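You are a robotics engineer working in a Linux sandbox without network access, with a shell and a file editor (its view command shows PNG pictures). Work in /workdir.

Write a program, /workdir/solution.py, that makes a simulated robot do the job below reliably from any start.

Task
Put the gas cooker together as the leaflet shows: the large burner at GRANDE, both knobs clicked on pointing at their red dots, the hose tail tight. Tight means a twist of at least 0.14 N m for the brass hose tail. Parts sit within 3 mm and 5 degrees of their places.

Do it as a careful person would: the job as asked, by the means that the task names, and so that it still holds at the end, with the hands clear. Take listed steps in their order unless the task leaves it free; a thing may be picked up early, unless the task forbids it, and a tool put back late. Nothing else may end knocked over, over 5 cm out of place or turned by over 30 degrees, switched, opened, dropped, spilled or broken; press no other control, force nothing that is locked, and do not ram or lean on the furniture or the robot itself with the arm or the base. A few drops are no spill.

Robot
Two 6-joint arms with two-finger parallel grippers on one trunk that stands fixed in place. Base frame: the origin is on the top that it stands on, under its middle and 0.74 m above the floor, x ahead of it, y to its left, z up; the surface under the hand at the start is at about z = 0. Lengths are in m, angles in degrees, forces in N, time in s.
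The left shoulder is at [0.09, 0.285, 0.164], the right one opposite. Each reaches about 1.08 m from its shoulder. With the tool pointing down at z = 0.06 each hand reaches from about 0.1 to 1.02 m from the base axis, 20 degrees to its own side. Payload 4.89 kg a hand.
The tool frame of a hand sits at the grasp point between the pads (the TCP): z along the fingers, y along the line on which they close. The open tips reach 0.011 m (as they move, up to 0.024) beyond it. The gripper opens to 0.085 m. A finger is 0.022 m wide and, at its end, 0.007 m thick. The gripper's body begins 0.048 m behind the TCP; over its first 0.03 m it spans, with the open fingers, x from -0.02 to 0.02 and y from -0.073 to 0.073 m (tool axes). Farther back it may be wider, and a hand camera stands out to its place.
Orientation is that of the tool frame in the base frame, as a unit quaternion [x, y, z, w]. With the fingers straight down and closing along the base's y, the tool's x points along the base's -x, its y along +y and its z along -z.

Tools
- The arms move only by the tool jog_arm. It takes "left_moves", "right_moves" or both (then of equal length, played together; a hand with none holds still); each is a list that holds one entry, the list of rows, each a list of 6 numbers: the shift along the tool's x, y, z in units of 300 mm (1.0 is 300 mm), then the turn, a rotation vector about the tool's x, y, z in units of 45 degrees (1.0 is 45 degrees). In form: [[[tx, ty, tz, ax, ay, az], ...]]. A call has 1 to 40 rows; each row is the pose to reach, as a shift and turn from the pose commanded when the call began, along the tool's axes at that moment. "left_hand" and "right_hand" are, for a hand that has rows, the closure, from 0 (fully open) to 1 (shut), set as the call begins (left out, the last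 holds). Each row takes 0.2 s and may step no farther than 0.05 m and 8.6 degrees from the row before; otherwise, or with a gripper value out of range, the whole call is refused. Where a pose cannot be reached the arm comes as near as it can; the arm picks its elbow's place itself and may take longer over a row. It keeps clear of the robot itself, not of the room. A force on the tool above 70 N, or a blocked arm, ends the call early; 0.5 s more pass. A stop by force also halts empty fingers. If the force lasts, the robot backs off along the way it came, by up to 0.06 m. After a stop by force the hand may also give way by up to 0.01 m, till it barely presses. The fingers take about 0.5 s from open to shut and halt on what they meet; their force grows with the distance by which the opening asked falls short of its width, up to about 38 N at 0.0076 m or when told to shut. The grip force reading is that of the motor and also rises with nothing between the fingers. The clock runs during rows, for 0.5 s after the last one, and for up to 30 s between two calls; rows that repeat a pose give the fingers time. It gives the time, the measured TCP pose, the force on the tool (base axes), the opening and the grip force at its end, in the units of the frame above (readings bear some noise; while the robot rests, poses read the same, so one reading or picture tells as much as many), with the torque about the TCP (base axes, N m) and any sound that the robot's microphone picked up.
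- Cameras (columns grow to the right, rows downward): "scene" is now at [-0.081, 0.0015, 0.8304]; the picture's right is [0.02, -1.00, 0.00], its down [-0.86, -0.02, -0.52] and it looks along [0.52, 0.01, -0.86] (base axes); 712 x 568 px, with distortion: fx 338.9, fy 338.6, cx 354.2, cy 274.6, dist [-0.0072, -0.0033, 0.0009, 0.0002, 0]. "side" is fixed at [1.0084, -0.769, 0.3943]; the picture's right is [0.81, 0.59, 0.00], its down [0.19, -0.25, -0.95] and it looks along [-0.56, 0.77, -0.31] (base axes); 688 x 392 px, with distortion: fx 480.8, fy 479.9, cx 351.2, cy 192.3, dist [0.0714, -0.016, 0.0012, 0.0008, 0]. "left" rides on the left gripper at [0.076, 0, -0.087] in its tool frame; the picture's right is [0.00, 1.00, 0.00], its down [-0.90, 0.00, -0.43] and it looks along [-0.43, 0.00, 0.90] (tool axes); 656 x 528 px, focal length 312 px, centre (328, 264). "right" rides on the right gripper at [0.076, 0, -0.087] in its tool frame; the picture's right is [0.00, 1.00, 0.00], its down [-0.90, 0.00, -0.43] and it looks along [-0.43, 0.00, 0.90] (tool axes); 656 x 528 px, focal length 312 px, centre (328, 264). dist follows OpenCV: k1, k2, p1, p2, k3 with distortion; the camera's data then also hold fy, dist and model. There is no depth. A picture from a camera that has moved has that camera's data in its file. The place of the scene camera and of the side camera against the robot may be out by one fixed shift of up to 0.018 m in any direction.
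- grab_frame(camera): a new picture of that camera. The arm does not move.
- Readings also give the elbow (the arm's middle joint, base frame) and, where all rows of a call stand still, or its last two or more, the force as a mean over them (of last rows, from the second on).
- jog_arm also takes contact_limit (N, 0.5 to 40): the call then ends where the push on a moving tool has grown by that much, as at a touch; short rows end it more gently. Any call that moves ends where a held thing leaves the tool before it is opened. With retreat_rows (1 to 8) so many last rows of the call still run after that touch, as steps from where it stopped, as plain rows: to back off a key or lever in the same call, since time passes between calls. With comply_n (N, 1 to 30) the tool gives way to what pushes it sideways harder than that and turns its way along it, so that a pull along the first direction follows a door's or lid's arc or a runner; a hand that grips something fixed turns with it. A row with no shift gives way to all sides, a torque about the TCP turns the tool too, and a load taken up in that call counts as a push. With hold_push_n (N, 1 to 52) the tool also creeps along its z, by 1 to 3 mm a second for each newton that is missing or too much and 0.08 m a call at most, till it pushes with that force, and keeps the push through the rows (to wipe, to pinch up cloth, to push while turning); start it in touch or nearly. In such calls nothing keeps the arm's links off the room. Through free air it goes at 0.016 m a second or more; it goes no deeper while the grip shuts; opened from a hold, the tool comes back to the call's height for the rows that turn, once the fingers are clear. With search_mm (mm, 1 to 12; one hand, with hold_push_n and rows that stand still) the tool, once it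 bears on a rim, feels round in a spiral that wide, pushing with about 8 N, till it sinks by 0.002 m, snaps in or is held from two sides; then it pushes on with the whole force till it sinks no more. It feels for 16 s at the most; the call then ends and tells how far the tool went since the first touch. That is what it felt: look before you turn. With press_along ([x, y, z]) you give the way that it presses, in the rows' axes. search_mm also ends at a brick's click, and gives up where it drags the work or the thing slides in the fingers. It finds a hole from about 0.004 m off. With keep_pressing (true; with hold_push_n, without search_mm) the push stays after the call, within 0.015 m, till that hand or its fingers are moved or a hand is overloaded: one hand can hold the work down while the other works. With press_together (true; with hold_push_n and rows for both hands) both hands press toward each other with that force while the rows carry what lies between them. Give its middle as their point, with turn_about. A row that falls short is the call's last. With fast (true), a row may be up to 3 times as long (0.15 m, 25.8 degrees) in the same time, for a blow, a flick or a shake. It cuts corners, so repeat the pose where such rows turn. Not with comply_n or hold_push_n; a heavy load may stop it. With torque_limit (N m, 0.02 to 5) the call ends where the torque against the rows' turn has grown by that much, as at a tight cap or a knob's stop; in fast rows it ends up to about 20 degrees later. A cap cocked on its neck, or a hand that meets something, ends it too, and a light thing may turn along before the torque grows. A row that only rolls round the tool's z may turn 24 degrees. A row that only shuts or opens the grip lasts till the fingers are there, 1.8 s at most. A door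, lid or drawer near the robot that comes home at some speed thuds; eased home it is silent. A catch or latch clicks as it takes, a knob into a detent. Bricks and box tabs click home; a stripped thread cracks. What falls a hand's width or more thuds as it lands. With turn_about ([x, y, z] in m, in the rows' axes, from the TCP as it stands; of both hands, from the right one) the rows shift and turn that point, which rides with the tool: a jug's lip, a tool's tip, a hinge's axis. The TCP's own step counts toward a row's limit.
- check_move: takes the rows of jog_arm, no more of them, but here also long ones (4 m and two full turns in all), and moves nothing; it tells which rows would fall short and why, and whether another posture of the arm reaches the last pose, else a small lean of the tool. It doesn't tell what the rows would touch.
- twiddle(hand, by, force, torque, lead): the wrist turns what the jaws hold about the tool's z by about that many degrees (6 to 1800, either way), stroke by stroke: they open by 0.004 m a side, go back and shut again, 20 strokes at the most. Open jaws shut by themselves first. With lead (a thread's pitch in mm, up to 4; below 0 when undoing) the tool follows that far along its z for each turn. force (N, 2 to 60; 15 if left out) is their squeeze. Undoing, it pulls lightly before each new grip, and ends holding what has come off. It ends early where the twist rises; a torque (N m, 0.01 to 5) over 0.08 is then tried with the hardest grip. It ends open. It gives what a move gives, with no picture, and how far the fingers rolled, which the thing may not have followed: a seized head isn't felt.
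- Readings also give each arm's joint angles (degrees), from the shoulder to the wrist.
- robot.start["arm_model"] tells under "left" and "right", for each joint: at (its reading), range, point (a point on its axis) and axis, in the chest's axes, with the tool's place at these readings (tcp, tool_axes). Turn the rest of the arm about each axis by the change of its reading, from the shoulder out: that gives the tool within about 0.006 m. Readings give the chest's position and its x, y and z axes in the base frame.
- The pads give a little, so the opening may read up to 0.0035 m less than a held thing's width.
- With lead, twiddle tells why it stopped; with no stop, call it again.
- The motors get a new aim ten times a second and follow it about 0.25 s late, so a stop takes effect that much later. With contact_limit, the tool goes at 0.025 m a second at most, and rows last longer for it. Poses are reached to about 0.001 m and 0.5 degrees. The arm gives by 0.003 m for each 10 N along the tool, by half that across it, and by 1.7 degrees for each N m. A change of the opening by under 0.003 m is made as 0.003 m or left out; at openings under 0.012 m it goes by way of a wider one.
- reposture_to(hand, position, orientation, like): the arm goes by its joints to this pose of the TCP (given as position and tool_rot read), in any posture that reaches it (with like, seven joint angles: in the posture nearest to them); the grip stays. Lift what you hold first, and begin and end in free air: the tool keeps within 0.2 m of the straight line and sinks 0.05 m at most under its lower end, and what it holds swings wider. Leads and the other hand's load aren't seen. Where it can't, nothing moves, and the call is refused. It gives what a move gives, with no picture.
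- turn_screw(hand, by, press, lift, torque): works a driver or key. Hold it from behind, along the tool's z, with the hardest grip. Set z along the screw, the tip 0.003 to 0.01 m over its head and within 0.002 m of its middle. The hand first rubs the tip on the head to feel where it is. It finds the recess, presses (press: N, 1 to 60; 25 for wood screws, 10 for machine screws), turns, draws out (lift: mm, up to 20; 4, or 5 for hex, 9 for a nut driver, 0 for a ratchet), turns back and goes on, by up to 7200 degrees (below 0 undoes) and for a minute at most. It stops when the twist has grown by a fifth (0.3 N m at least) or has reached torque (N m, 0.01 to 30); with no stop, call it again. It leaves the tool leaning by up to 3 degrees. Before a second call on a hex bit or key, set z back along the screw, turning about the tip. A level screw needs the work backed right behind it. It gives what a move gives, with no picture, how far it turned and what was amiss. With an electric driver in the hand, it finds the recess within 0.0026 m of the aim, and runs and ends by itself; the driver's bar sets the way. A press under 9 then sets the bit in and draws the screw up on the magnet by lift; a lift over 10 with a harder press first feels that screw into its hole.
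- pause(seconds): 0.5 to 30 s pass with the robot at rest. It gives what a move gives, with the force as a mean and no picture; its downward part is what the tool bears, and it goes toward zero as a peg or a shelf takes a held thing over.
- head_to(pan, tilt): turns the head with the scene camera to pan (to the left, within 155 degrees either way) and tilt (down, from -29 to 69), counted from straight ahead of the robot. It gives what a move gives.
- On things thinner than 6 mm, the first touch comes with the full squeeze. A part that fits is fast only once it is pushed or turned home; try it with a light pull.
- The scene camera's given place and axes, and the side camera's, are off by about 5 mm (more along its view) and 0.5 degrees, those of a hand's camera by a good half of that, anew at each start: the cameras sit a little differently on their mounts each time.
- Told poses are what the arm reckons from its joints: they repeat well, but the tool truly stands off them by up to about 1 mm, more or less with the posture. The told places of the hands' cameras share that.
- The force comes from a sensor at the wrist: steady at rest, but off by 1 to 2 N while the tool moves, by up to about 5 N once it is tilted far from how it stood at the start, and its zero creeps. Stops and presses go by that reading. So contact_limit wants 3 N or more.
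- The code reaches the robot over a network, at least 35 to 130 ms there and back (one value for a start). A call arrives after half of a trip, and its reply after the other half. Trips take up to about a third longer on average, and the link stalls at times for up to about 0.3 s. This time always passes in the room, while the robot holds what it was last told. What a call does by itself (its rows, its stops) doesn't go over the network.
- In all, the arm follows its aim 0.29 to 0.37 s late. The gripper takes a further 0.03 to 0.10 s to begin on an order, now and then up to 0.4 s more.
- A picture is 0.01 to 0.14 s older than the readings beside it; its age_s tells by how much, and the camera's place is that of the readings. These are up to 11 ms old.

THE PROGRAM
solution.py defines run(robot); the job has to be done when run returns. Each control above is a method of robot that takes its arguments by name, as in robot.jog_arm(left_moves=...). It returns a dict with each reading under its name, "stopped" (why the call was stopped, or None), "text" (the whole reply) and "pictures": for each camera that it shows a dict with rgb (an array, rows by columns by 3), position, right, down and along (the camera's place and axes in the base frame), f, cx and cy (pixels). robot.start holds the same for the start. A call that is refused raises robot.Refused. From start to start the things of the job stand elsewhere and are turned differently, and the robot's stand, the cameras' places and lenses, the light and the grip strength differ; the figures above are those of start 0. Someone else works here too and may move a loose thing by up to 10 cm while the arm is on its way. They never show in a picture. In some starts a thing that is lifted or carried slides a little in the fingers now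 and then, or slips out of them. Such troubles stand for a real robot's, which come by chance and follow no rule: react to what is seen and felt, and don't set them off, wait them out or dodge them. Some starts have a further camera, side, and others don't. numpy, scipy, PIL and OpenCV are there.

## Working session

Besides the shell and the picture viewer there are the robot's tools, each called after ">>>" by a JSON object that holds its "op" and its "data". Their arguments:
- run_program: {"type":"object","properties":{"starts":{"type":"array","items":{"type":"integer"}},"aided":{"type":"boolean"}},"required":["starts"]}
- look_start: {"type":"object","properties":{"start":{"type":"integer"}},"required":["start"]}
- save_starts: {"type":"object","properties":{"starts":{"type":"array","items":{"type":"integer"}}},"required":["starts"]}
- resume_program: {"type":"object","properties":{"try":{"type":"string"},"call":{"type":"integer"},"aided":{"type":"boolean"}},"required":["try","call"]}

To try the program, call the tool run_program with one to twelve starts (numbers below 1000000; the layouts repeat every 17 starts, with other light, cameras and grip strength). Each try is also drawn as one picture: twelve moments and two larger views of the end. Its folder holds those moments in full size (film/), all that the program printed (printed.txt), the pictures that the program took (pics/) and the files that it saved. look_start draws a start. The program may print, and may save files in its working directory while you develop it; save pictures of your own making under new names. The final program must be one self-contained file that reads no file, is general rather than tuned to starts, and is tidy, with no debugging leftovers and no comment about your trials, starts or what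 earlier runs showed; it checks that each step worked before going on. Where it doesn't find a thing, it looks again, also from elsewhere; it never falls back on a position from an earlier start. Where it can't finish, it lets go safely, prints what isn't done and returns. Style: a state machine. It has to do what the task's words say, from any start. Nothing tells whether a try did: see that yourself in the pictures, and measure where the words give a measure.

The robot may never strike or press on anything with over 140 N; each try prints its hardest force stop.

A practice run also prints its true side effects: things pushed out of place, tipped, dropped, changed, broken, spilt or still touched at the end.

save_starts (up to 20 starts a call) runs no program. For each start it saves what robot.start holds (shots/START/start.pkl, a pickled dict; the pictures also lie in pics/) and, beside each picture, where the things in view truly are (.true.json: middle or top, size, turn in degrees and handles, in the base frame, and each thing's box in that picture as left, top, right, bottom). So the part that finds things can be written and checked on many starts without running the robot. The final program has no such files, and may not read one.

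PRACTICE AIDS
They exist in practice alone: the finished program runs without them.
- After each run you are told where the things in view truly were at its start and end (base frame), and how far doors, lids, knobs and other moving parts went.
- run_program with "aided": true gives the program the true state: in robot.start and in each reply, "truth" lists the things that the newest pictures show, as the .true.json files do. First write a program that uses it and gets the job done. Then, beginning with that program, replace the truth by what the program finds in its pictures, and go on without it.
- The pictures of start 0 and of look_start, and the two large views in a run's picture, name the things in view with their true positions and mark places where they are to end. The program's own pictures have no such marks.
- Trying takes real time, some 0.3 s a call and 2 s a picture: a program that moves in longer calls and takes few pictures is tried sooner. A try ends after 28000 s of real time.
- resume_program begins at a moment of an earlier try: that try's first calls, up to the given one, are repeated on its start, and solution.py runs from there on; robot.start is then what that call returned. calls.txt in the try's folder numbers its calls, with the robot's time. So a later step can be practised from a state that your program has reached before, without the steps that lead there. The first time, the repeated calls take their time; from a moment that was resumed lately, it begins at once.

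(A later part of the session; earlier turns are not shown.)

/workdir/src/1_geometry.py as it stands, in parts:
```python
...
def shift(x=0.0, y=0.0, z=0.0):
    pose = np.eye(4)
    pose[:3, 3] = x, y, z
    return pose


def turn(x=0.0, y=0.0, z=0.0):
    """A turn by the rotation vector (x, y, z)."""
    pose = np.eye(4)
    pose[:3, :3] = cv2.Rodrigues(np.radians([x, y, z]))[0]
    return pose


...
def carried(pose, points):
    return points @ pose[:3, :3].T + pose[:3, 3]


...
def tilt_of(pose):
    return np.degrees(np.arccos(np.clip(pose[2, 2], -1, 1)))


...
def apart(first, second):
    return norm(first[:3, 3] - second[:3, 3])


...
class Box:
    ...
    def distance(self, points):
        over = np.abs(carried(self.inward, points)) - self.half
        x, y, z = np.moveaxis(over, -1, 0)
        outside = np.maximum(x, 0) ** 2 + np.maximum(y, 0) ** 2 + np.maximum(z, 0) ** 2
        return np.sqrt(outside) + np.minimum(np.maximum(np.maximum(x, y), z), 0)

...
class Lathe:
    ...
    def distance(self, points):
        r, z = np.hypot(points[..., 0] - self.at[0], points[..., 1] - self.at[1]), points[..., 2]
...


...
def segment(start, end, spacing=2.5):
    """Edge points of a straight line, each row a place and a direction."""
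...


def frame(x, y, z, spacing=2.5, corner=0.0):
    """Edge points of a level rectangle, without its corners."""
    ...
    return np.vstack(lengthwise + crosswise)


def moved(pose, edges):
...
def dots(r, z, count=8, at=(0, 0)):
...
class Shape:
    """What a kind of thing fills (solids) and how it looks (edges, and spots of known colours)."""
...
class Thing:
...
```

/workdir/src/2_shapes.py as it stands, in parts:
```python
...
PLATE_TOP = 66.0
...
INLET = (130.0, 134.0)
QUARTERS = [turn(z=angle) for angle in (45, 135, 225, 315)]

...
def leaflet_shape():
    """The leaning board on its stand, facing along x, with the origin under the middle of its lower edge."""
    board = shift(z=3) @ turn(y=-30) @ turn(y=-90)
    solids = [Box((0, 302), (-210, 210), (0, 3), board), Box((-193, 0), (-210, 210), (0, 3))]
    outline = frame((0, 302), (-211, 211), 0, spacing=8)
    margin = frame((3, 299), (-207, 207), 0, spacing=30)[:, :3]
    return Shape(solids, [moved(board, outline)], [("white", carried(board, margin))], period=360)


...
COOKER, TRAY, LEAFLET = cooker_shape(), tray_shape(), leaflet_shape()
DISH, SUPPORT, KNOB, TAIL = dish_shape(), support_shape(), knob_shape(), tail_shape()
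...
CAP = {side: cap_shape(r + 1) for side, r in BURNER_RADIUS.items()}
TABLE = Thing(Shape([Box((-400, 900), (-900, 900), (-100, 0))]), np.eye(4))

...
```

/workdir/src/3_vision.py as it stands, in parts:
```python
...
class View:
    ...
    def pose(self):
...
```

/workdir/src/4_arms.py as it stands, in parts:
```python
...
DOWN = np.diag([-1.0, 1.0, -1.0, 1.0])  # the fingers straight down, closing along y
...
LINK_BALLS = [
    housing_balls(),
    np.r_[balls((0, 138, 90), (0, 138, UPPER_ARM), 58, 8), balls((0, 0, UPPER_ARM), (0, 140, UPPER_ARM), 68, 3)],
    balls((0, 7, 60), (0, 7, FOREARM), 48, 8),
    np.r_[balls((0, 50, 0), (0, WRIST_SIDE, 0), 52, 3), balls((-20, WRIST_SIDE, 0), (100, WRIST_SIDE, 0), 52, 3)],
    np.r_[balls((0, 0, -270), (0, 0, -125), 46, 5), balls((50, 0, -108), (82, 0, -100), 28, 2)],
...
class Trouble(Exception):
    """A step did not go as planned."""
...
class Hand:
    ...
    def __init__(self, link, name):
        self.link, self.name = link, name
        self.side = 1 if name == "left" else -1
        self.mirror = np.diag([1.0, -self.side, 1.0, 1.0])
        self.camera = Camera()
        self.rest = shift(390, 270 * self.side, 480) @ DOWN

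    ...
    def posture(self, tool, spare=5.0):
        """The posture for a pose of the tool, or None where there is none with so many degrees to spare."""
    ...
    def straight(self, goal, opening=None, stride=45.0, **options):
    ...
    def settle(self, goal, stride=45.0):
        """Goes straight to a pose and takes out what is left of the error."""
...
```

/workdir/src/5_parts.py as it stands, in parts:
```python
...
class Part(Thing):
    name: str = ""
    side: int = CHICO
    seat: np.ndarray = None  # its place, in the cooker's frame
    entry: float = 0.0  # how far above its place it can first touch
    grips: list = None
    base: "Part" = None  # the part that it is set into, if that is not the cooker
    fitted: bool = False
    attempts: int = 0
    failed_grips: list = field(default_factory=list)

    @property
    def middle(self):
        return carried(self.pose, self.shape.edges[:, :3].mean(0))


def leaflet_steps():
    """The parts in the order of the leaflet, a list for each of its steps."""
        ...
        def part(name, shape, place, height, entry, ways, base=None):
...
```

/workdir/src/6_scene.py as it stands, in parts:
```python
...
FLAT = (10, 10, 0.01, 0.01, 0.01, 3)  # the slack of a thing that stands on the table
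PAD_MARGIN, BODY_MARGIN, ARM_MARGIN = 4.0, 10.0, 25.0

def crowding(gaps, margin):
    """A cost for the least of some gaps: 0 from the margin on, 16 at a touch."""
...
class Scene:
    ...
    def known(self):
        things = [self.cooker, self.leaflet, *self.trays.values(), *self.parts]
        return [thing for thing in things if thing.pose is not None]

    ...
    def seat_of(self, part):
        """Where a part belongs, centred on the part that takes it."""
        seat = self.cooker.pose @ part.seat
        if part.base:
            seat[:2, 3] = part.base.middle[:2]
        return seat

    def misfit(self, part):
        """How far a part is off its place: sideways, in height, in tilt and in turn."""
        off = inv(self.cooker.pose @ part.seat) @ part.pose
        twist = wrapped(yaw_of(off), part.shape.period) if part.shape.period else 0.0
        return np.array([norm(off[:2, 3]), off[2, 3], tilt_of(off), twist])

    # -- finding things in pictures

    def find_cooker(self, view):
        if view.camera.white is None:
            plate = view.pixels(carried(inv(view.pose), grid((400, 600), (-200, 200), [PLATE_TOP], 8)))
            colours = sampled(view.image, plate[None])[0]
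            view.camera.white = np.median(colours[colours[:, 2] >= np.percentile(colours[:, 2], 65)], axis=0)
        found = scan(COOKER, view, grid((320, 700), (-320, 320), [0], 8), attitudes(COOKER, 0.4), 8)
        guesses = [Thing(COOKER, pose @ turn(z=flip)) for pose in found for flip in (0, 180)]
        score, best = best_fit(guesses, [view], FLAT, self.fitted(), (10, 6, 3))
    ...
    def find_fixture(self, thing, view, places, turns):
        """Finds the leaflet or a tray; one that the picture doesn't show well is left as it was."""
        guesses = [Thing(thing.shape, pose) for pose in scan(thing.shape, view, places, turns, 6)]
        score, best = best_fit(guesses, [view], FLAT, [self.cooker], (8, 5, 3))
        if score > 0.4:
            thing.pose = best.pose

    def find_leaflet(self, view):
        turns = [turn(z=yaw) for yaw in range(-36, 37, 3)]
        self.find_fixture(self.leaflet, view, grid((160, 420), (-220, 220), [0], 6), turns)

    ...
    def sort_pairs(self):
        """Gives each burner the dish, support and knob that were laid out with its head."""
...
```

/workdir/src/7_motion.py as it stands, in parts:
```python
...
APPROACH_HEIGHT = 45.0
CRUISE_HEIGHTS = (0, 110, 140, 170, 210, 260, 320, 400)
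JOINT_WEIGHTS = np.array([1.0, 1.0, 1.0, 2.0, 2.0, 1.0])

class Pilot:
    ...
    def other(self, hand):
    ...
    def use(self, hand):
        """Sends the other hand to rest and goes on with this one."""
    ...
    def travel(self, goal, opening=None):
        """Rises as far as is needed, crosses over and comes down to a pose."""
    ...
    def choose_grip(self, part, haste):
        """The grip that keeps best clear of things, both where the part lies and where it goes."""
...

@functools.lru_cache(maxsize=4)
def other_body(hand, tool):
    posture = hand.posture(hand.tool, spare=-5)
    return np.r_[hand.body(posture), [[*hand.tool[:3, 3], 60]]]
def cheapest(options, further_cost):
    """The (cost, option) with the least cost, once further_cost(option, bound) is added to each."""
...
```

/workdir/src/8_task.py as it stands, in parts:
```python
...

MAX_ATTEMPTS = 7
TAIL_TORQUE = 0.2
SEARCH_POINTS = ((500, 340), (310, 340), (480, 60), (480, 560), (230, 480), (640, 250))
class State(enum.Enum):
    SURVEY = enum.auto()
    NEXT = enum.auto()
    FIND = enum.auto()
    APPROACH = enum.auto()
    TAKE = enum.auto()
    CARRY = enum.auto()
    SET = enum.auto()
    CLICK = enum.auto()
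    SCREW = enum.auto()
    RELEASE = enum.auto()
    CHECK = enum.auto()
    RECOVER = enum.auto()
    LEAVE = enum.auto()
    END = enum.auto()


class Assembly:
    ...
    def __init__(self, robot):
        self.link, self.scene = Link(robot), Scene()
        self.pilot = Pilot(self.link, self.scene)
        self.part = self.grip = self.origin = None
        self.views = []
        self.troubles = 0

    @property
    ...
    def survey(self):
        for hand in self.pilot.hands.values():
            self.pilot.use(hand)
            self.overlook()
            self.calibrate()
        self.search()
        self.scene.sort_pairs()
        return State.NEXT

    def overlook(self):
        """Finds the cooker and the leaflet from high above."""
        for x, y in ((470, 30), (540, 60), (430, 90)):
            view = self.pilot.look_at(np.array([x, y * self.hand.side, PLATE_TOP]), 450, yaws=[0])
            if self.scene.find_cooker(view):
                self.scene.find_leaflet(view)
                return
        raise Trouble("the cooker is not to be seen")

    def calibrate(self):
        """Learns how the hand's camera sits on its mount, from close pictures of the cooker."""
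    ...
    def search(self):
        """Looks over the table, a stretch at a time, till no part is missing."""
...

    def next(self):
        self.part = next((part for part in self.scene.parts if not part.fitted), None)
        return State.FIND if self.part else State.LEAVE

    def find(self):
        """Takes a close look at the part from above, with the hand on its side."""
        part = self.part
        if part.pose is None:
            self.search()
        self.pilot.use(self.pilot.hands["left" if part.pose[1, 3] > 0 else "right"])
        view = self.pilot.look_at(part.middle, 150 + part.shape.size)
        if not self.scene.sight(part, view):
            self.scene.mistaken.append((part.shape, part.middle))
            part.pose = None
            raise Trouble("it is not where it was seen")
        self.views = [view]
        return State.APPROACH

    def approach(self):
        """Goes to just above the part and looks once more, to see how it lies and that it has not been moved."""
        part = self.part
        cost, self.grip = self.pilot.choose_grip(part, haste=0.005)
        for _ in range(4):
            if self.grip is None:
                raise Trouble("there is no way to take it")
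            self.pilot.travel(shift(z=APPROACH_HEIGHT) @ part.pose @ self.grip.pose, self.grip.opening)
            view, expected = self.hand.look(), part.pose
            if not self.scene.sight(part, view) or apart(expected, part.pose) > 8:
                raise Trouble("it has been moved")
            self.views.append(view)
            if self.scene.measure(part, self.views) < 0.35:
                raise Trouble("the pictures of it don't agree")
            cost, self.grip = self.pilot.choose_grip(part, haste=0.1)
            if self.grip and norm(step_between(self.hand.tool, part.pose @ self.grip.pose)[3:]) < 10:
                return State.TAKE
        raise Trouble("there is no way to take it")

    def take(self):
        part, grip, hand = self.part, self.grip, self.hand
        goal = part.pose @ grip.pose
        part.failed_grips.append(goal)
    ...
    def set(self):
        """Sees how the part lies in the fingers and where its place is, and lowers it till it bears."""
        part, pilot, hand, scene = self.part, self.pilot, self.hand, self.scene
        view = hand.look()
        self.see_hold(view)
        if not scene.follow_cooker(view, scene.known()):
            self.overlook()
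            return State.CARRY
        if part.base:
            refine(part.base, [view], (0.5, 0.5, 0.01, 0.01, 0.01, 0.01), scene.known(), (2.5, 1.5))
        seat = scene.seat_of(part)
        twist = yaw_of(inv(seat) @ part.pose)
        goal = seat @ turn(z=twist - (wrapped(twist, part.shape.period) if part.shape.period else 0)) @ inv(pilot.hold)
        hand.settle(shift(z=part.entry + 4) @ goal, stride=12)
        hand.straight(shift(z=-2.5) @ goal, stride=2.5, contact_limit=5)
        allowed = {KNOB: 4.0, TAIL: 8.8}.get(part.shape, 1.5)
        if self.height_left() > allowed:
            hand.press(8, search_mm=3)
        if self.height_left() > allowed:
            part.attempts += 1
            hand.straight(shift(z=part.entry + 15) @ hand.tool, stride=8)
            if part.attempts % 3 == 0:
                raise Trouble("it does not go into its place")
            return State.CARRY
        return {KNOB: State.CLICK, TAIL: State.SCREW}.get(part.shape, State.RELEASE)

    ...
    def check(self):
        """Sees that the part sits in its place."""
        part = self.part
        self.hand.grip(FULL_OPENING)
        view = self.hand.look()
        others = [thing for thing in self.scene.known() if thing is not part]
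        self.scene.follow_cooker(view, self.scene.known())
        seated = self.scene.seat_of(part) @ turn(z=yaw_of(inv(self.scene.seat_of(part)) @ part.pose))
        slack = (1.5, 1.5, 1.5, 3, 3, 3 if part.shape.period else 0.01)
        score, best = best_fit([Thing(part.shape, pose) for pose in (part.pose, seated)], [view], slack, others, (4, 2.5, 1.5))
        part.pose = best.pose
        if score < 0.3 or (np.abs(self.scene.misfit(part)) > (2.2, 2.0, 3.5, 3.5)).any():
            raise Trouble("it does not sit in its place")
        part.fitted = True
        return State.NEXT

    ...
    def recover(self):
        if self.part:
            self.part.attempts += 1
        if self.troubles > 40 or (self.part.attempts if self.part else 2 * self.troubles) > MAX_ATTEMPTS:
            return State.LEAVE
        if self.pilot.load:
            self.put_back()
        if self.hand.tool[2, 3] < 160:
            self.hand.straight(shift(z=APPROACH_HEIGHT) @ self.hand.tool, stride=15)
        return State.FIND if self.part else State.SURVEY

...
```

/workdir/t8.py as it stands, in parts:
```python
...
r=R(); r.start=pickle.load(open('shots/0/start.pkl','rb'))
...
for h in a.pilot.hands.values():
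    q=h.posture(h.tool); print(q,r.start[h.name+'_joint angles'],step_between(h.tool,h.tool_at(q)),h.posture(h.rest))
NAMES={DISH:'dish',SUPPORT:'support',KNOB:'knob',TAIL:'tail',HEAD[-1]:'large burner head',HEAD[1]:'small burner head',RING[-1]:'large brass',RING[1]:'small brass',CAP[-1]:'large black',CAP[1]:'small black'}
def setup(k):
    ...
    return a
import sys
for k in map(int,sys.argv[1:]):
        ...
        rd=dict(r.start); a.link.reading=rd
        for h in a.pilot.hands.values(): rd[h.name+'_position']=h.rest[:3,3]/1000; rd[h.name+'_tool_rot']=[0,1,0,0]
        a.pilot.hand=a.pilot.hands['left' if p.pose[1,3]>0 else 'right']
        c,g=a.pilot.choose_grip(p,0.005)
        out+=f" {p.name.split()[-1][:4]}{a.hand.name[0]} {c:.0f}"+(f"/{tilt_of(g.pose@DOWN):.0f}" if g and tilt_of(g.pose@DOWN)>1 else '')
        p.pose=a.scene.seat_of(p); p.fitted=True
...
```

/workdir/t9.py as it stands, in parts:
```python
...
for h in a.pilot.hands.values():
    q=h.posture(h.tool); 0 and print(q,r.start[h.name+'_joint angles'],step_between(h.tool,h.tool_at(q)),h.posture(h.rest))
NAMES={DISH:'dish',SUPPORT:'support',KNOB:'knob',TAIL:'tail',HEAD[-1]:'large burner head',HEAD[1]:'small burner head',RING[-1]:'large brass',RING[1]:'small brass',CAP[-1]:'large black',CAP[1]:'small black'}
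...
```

```bash
cd /workdir && cat > ed.py <<'E'
def rep(f,*pairs):
    f='/workdir/src/'+f if not f.startswith('/') else f; s=open(f).read()
    for a,b in zip(pairs[::2],pairs[1::2]):
        assert s.count(a)==1,(s.count(a),a)
        s=s.replace(a,b)
    open(f,'w').write(s)
def method(f,name,text,indent='    '):
    """replace the def called name (to the next def/class/comment at the same or lower indent)"""
    import re
    f='/workdir/src/'+f; s=open(f).read()
    m=re.search(rf'^{indent}def {name}\(.*?(?=^{indent}(?:def |@|# --)|^(?:def |class |@|# --|[A-Z])|\Z)',s,re.S|re.M); assert m,name
    s=s[:m.start()]+(text.strip('\n')+('\n\n' if indent else '\n\n\n') if text else '')+s[m.end():]
    open(f,'w').write(s)
E
python3 - <<'E'
from ed import *
rep('2_shapes.py','''    board = shift(z=3) @ turn(y=-30) @ turn(y=-90)
''','',
"(0, 3), board), Box","(0, 3), BOARD), Box","[moved(board, outline)], [(\"white\", carried(board, margin))]","[moved(BOARD, outline)], [(\"white\", carried(BOARD, margin))]",
"Box((0, 302), (-210, 210)","Box((0, BOARD_LENGTH), (-210, 210)","frame((0, 302), (-211","frame((0, BOARD_LENGTH), (-211","frame((3, 299)","frame((3, BOARD_LENGTH - 3)",
"QUARTERS =","BOARD = shift(z=3) @ turn(y=-120)  # the leaflet's board: x runs up its slope, z into it\nBOARD_LENGTH = 302.0\nQUARTERS =",
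"TABLE = Thing(Shape([Box((-400, 900), (-900, 900), (-100, 0))]), np.eye(4))","TRUNK = Thing(Shape([Box((-130, 40), (-45, 45), (0, 950))], [segment((0, 0, 0), (0, 0, 950), 100)]), np.eye(4))")
rep('4_arms.py',"shift(390, 270 * self.side, 480)","shift(245, 250 * self.side, 490)")
rep('5_parts.py','''    fitted: bool = False
''','''    stage: np.ndarray = None  # a spot on the cooker where it is to be set down for the time being
    fitted: bool = False
''','''    @property
    def middle(self):''','''    @property
    def target(self):
        return self.seat if self.stage is None else self.stage

    @property
    def middle(self):''')
rep('6_scene.py',"things = [self.cooker, self.leaflet,","things = [TRUNK, self.cooker, self.leaflet,",
'''        """Where a part belongs, centred on the part that takes it."""
        seat = self.cooker.pose @ part.seat
        if part.base:
''','''        """Where a part is to go, centred on the part that takes it."""
        seat = self.cooker.pose @ part.target
        if part.base and part.stage is None:
''',"off = inv(self.cooker.pose @ part.seat) @ part.pose","off = inv(self.cooker.pose @ part.target) @ part.pose",
'''    # -- finding things in pictures
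''','''    def free_stage(self, part):
        """The nearest spot on the cooker's plate with room for a part."""
        def awkwardness(stage):
            spot = self.cooker.pose @ stage
            rooms = [apart(spot, other.pose) - other.shape.size for other in self.parts
                     if other is not part and other.pose is not None]
            return max(0, 70 - min(rooms)) + abs(spot[1, 3]) / 30 + abs(spot[0, 3] - 480) / 30

        return min((shift(*spot, PLATE_TOP) for spot in STAGES), key=awkwardness)

    def in_the_way(self, slide):
        """The things that the leaflet would meet if it slid so far along y."""
        rim = carried(self.leaflet.pose, np.vstack([frame((-193, 0), (-210, 210), z, 8)[:, :3] for z in (2, 9)]))
        swept = np.vstack([rim + (0, y, 0) for y in np.linspace(0, slide, int(abs(slide) / 10) + 2)])
        return [thing for thing in self.known() if thing is not self.leaflet
                and thing.distance(swept).min() < min(thing.distance(rim).min() - 1, 22 if isinstance(thing, Part) else 4)]

    # -- finding things in pictures
''',"PAD_MARGIN,","STAGES = ((0, 70), (0, -25), (140, -75), (-140, -75))  # free spots on the cooker's plate\nPAD_MARGIN,")
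rep('7_motion.py','''

@functools.lru_cache''','''
    def choose_leaflet_grip(self, slide):
        """The hand, and the pose of its tool, for taking the leaflet by its upper edge and sliding it along y."""
        def risk(option, _):
            self.hand, tool = option
            poses = tool @ shift(z=-APPROACH_HEIGHT), tool, shift(y=slide) @ tool, shift(y=slide) @ tool @ shift(z=-APPROACH_HEIGHT)
            return sum(self.risk(pose, LEAFLET_OPENING, leaflet) for pose in poses)

        leaflet, working = self.scene.leaflet, self.hand
        options = []
        for hand, along, slant, half_turn in itertools.product(self.hands.values(), range(0, 191, 10), (0, 15, -15, 30), (0, 180)):
            edge = leaflet.pose @ BOARD @ shift(BOARD_LENGTH - 12, along * hand.side, 1.5)
            tool = edge @ turn(z=slant * hand.side) @ turn(y=-90) @ turn(z=90 + half_turn) @ shift(z=-12)
            options.append((along / 100 + abs(slant) / 10, (hand, tool)))
        cost, option = cheapest(options, risk)
        self.hand = working
        if cost > 30:
            raise Trouble("there is no way to take the leaflet")
        return option


class Reach:
    """How the arms' upper links would stand with the tool at a point: upright, or leaning a little where it may."""

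    def __init__(self, hands, point, may_lean):
        leans = [np.eye(4)] + [turn(*(15 * axis)) for axis in dots(1, 0, 8) if may_lean]
        self.bodies = {}
        for hand in hands:
            postures = [(1.5 * (k > 0), hand.posture(shift(*point) @ lean @ DOWN)) for k, lean in enumerate(leans)]
            self.bodies[hand] = [(cost, hand.body(posture)[:UPPER_BALLS]) for cost, posture in postures if posture is not None]

    def hindrance(self, hand, leaflet):
        """A cost for how much the leaflet would be in that arm's way."""
        return min((cost + crowding(leaflet.distance(body[:, :3]) - body[:, 3], BODY_MARGIN)
                    for cost, body in self.bodies[hand]), default=1000)


class Errand:
    """The fetching of one part: which hand can do it with the leaflet at a given pose."""

    def __init__(self, pilot, part):
        self.part, self.hands = part, list(pilot.hands.values())
        may_lean = part.shape not in (KNOB, TAIL)
        seat = pilot.scene.cooker.pose @ part.seat
        self.taking, self.setting = (Reach(self.hands, pose[:3, 3] + (0, 0, 30), may_lean) for pose in (part.pose, seat))
        self.middle = (part.pose[1, 3] + seat[1, 3]) / 2

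    def best_way(self, leaflet):
        """The cost, the hand that takes the part, and whether it must pass it to the other one."""
        ways = []
        for taker, setter in itertools.product(self.hands, repeat=2):
            cost = self.taking.hindrance(taker, leaflet) + self.setting.hindrance(setter, leaflet)
            ways.append((cost + 8 * (taker is not setter) - taker.side * self.middle / 200, taker, taker is not setter))
        return min(ways, key=lambda way: way[0])


@functools.lru_cache''',"JOINT_WEIGHTS =","LEAFLET_OPENING = 34.0\nUPPER_BALLS = len(LINK_BALLS[0]) + len(LINK_BALLS[1])\nJOINT_WEIGHTS =")
rep('8_task.py',"    FIND = enum.auto()\n","    SLIDE = enum.auto()\n    FIND = enum.auto()\n",
"        self.troubles = 0\n","        self.leaflet_home = None  # its y at the start\n        self.slide_by, self.slides, self.troubles = 0.0, 0, 0\n",
"((470, 30), (540, 60), (430, 90))","((450, 30), (520, 60), (410, 90))",
"        self.scene.sort_pairs()\n","        self.scene.sort_pairs()\n        self.leaflet_home = self.scene.leaflet.pose[1, 3]\n",
'''            if self.scene.find_cooker(view):
                self.scene.find_leaflet(view)
                return
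        raise Trouble("the cooker is not to be seen")''','''            if self.scene.find_cooker(view) and self.scene.find_leaflet(view):
                return view
        raise Trouble("the cooker or the leaflet is not to be seen")''',
'''            self.overlook()
            self.calibrate()
''','''            view = self.overlook()
            self.calibrate()
            self.scene.find_leaflet(view)
''',
'''        if part.pose is None:
            self.search()
        self.pilot.use(self.pilot.hands["left" if part.pose[1, 3] > 0 else "right"])
''','',
'''        """Takes a close look at the part from above, with the hand on its side."""''','''        """Takes a close look at the part from above."""''',
'''        if part.base:
''','''        if part.base and part.stage is None:
''',
"allowed = {KNOB: 4.0, TAIL: 8.8}.get(part.shape, 1.5)","fastening = {KNOB: State.CLICK, TAIL: State.SCREW}.get(part.shape) if part.stage is None else None\n        allowed = {State.CLICK: 4.0, State.SCREW: 8.8}.get(fastening, 1.5)",
"return {KNOB: State.CLICK, TAIL: State.SCREW}.get(part.shape, State.RELEASE)","return fastening or State.RELEASE",
"        part.fitted = True\n","        part.fitted, part.stage = part.stage is None, None\n",
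"return State.FIND if self.part else State.SURVEY","return State.SURVEY if self.leaflet_home is None else State.NEXT",
"(self.part.attempts if self.part else 2 * self.troubles) > MAX_ATTEMPTS","(self.part and self.part.attempts > MAX_ATTEMPTS) or (\n                self.leaflet_home is None and self.troubles > 3)")
method('8_task.py','next','''
    def next(self):
        """Chooses what comes next: the leaflet's next part, or whatever has to make room for it."""
        scene = self.scene
        waiting = [part for part in scene.parts if not part.fitted]
        self.part = waiting[0] if waiting else None
        self.search()
        errands = [Errand(self.pilot, part) for part in waiting]
        self.slide_by = self.choose_slide(errands) if self.slides < MAX_SLIDES else 0
        obstacles = [thing for thing in scene.in_the_way(self.slide_by) if thing in waiting]
        if abs(self.slide_by) > 8 and not obstacles:
            return State.SLIDE
        if not waiting:
            return State.LEAVE
        self.part = (obstacles or waiting)[0]
        _, hand, passes_on = errands[waiting.index(self.part)].best_way(scene.leaflet)
        self.part.stage = scene.free_stage(self.part) if obstacles or passes_on else None
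        self.pilot.use(hand)
        return State.FIND

    def choose_slide(self, errands):
        """How far to slide the leaflet along y: out of the arms' way, and in the end back to where it stood."""
        scene = self.scene
        if not errands:
            return self.leaflet_home - scene.leaflet.pose[1, 3]
        if errands[0].best_way(scene.leaflet)[0] < 9:
            return 0

        def cost(slide):
            leaflet = Thing(LEAFLET, shift(y=slide) @ scene.leaflet.pose)
            obstacles = sum(6 if isinstance(thing, Part) else 1000 for thing in scene.in_the_way(slide))
            costs = [errand.best_way(leaflet)[0] for errand in errands]
            return costs[0] + sum(costs) + obstacles + abs(slide) / 40 + 4 * (slide != 0)

        return min(range(-200, 201, 10), key=cost)

    def slide(self):
        """Takes the leaflet by its upper edge and slides it along the table."""
        self.slides += 1
        leaflet = self.scene.leaflet
        hand, grip = self.pilot.choose_leaflet_grip(self.slide_by)
        self.pilot.use(hand)
        self.pilot.travel(grip @ shift(z=-APPROACH_HEIGHT), LEAFLET_OPENING)
        hand.settle(grip @ shift(z=-APPROACH_HEIGHT))
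        try:
            if hand.straight(grip, stride=4.5, contact_limit=4):
                raise Trouble("the fingers met the leaflet")
            hand.grip(0)
            start = hand.tool
            hand.straight(shift(y=self.slide_by) @ start, stride=5, contact_limit=8)
            leaflet.pose = hand.tool @ inv(start) @ leaflet.pose
        finally:
            hand.grip(LEAFLET_OPENING)
            hand.straight(hand.tool @ shift(z=-APPROACH_HEIGHT), stride=15)
        self.overlook()
        return State.NEXT
''')
rep('8_task.py',"MAX_ATTEMPTS = 7\n","MAX_ATTEMPTS, MAX_SLIDES = 7, 8\n")
rep('6_scene.py','''        if score > 0.4:
            thing.pose = best.pose
''','''        if score > 0.4:
            thing.pose = best.pose
        return score > 0.4
''',"        self.find_fixture(self.leaflet","        return self.find_fixture(self.leaflet")
E
cat > t10.py <<'E'
exec(open('t8.py').read().split("import sys")[0].replace("print(q,r.start","0 and print(q,r.start"))
import sys
for k in map(int,sys.argv[1:]):
    a=setup(k); out=f'{k}:'; t0=time.time(); a.leaflet_home=a.scene.leaflet.pose[1,3]
    rd=dict(r.start); a.link.reading=rd
    for h in a.pilot.hands.values(): rd[h.name+'_position']=h.rest[:3,3]/1000; rd[h.name+'_tool_rot']=[0,1,0,0]
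    for _ in range(25):
        s=a.next()
        if s is State.LEAVE: break
        if s is State.SLIDE:
            h,g=a.pilot.choose_leaflet_grip(a.slide_by); out+=f' SLIDE{a.slide_by:.0f}{h.name[0]}@{g[1,3]:.0f}'; a.scene.leaflet.pose=shift(y=a.slide_by)@a.scene.leaflet.pose; a.slides+=1; continue
        p=a.part; c,g=a.pilot.choose_grip(p,0.005)
        if c>5 or p.stage is not None: out+=f" {'STAGE ' if p.stage is not None else ''}{p.name.split()[-1][:4]}{a.hand.name[0]} {c:.0f}"+(f"/{tilt_of(g.pose@DOWN):.0f}" if g and tilt_of(g.pose@DOWN)>1 else '')
        p.pose=a.scene.seat_of(p); p.fitted,p.stage=p.stage is None,None
    print(out,'|',round(time.time()-t0))
E
python3 t10.py $(seq 0 16)
```

```text
0: STAGE capl 1 SLIDE30l@95 SLIDE-30l@125 | 7
1: | 4
2: SLIDE-80l@207 SLIDE80l@127 | 5
3: SLIDE30r@-145 SLIDE-30r@-115 | 6
4: STAGE capl 1 SLIDE110r@-215 capr 6/15 SLIDE-110r@-105 | 7
5: SLIDE20r@-135 SLIDE-20r@-115 | 5
6: capl 11 SLIDE-10l@127 SLIDE10l@117 | 7
7: SLIDE40r@-143 SLIDE-40r@-103 | 5
8: SLIDE30r@-143 capl 22 SLIDE-30r@-113 | 8
9: | 3
10: STAGE capl 4 SLIDE70r@-171 SLIDE-70r@-101 | 8
11: | 3
12: STAGE capl 1 SLIDE50r@-156 capr 5/8 SLIDE-50r@-106 | 8
13: SLIDE20r@-143 SLIDE-20r@-123 | 6
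14: SLIDE70r@-184 STAGE taill 4 SLIDE-70r@-114 | 8
15: dishl 8/15 taill 7 | 6
16: | 3
```

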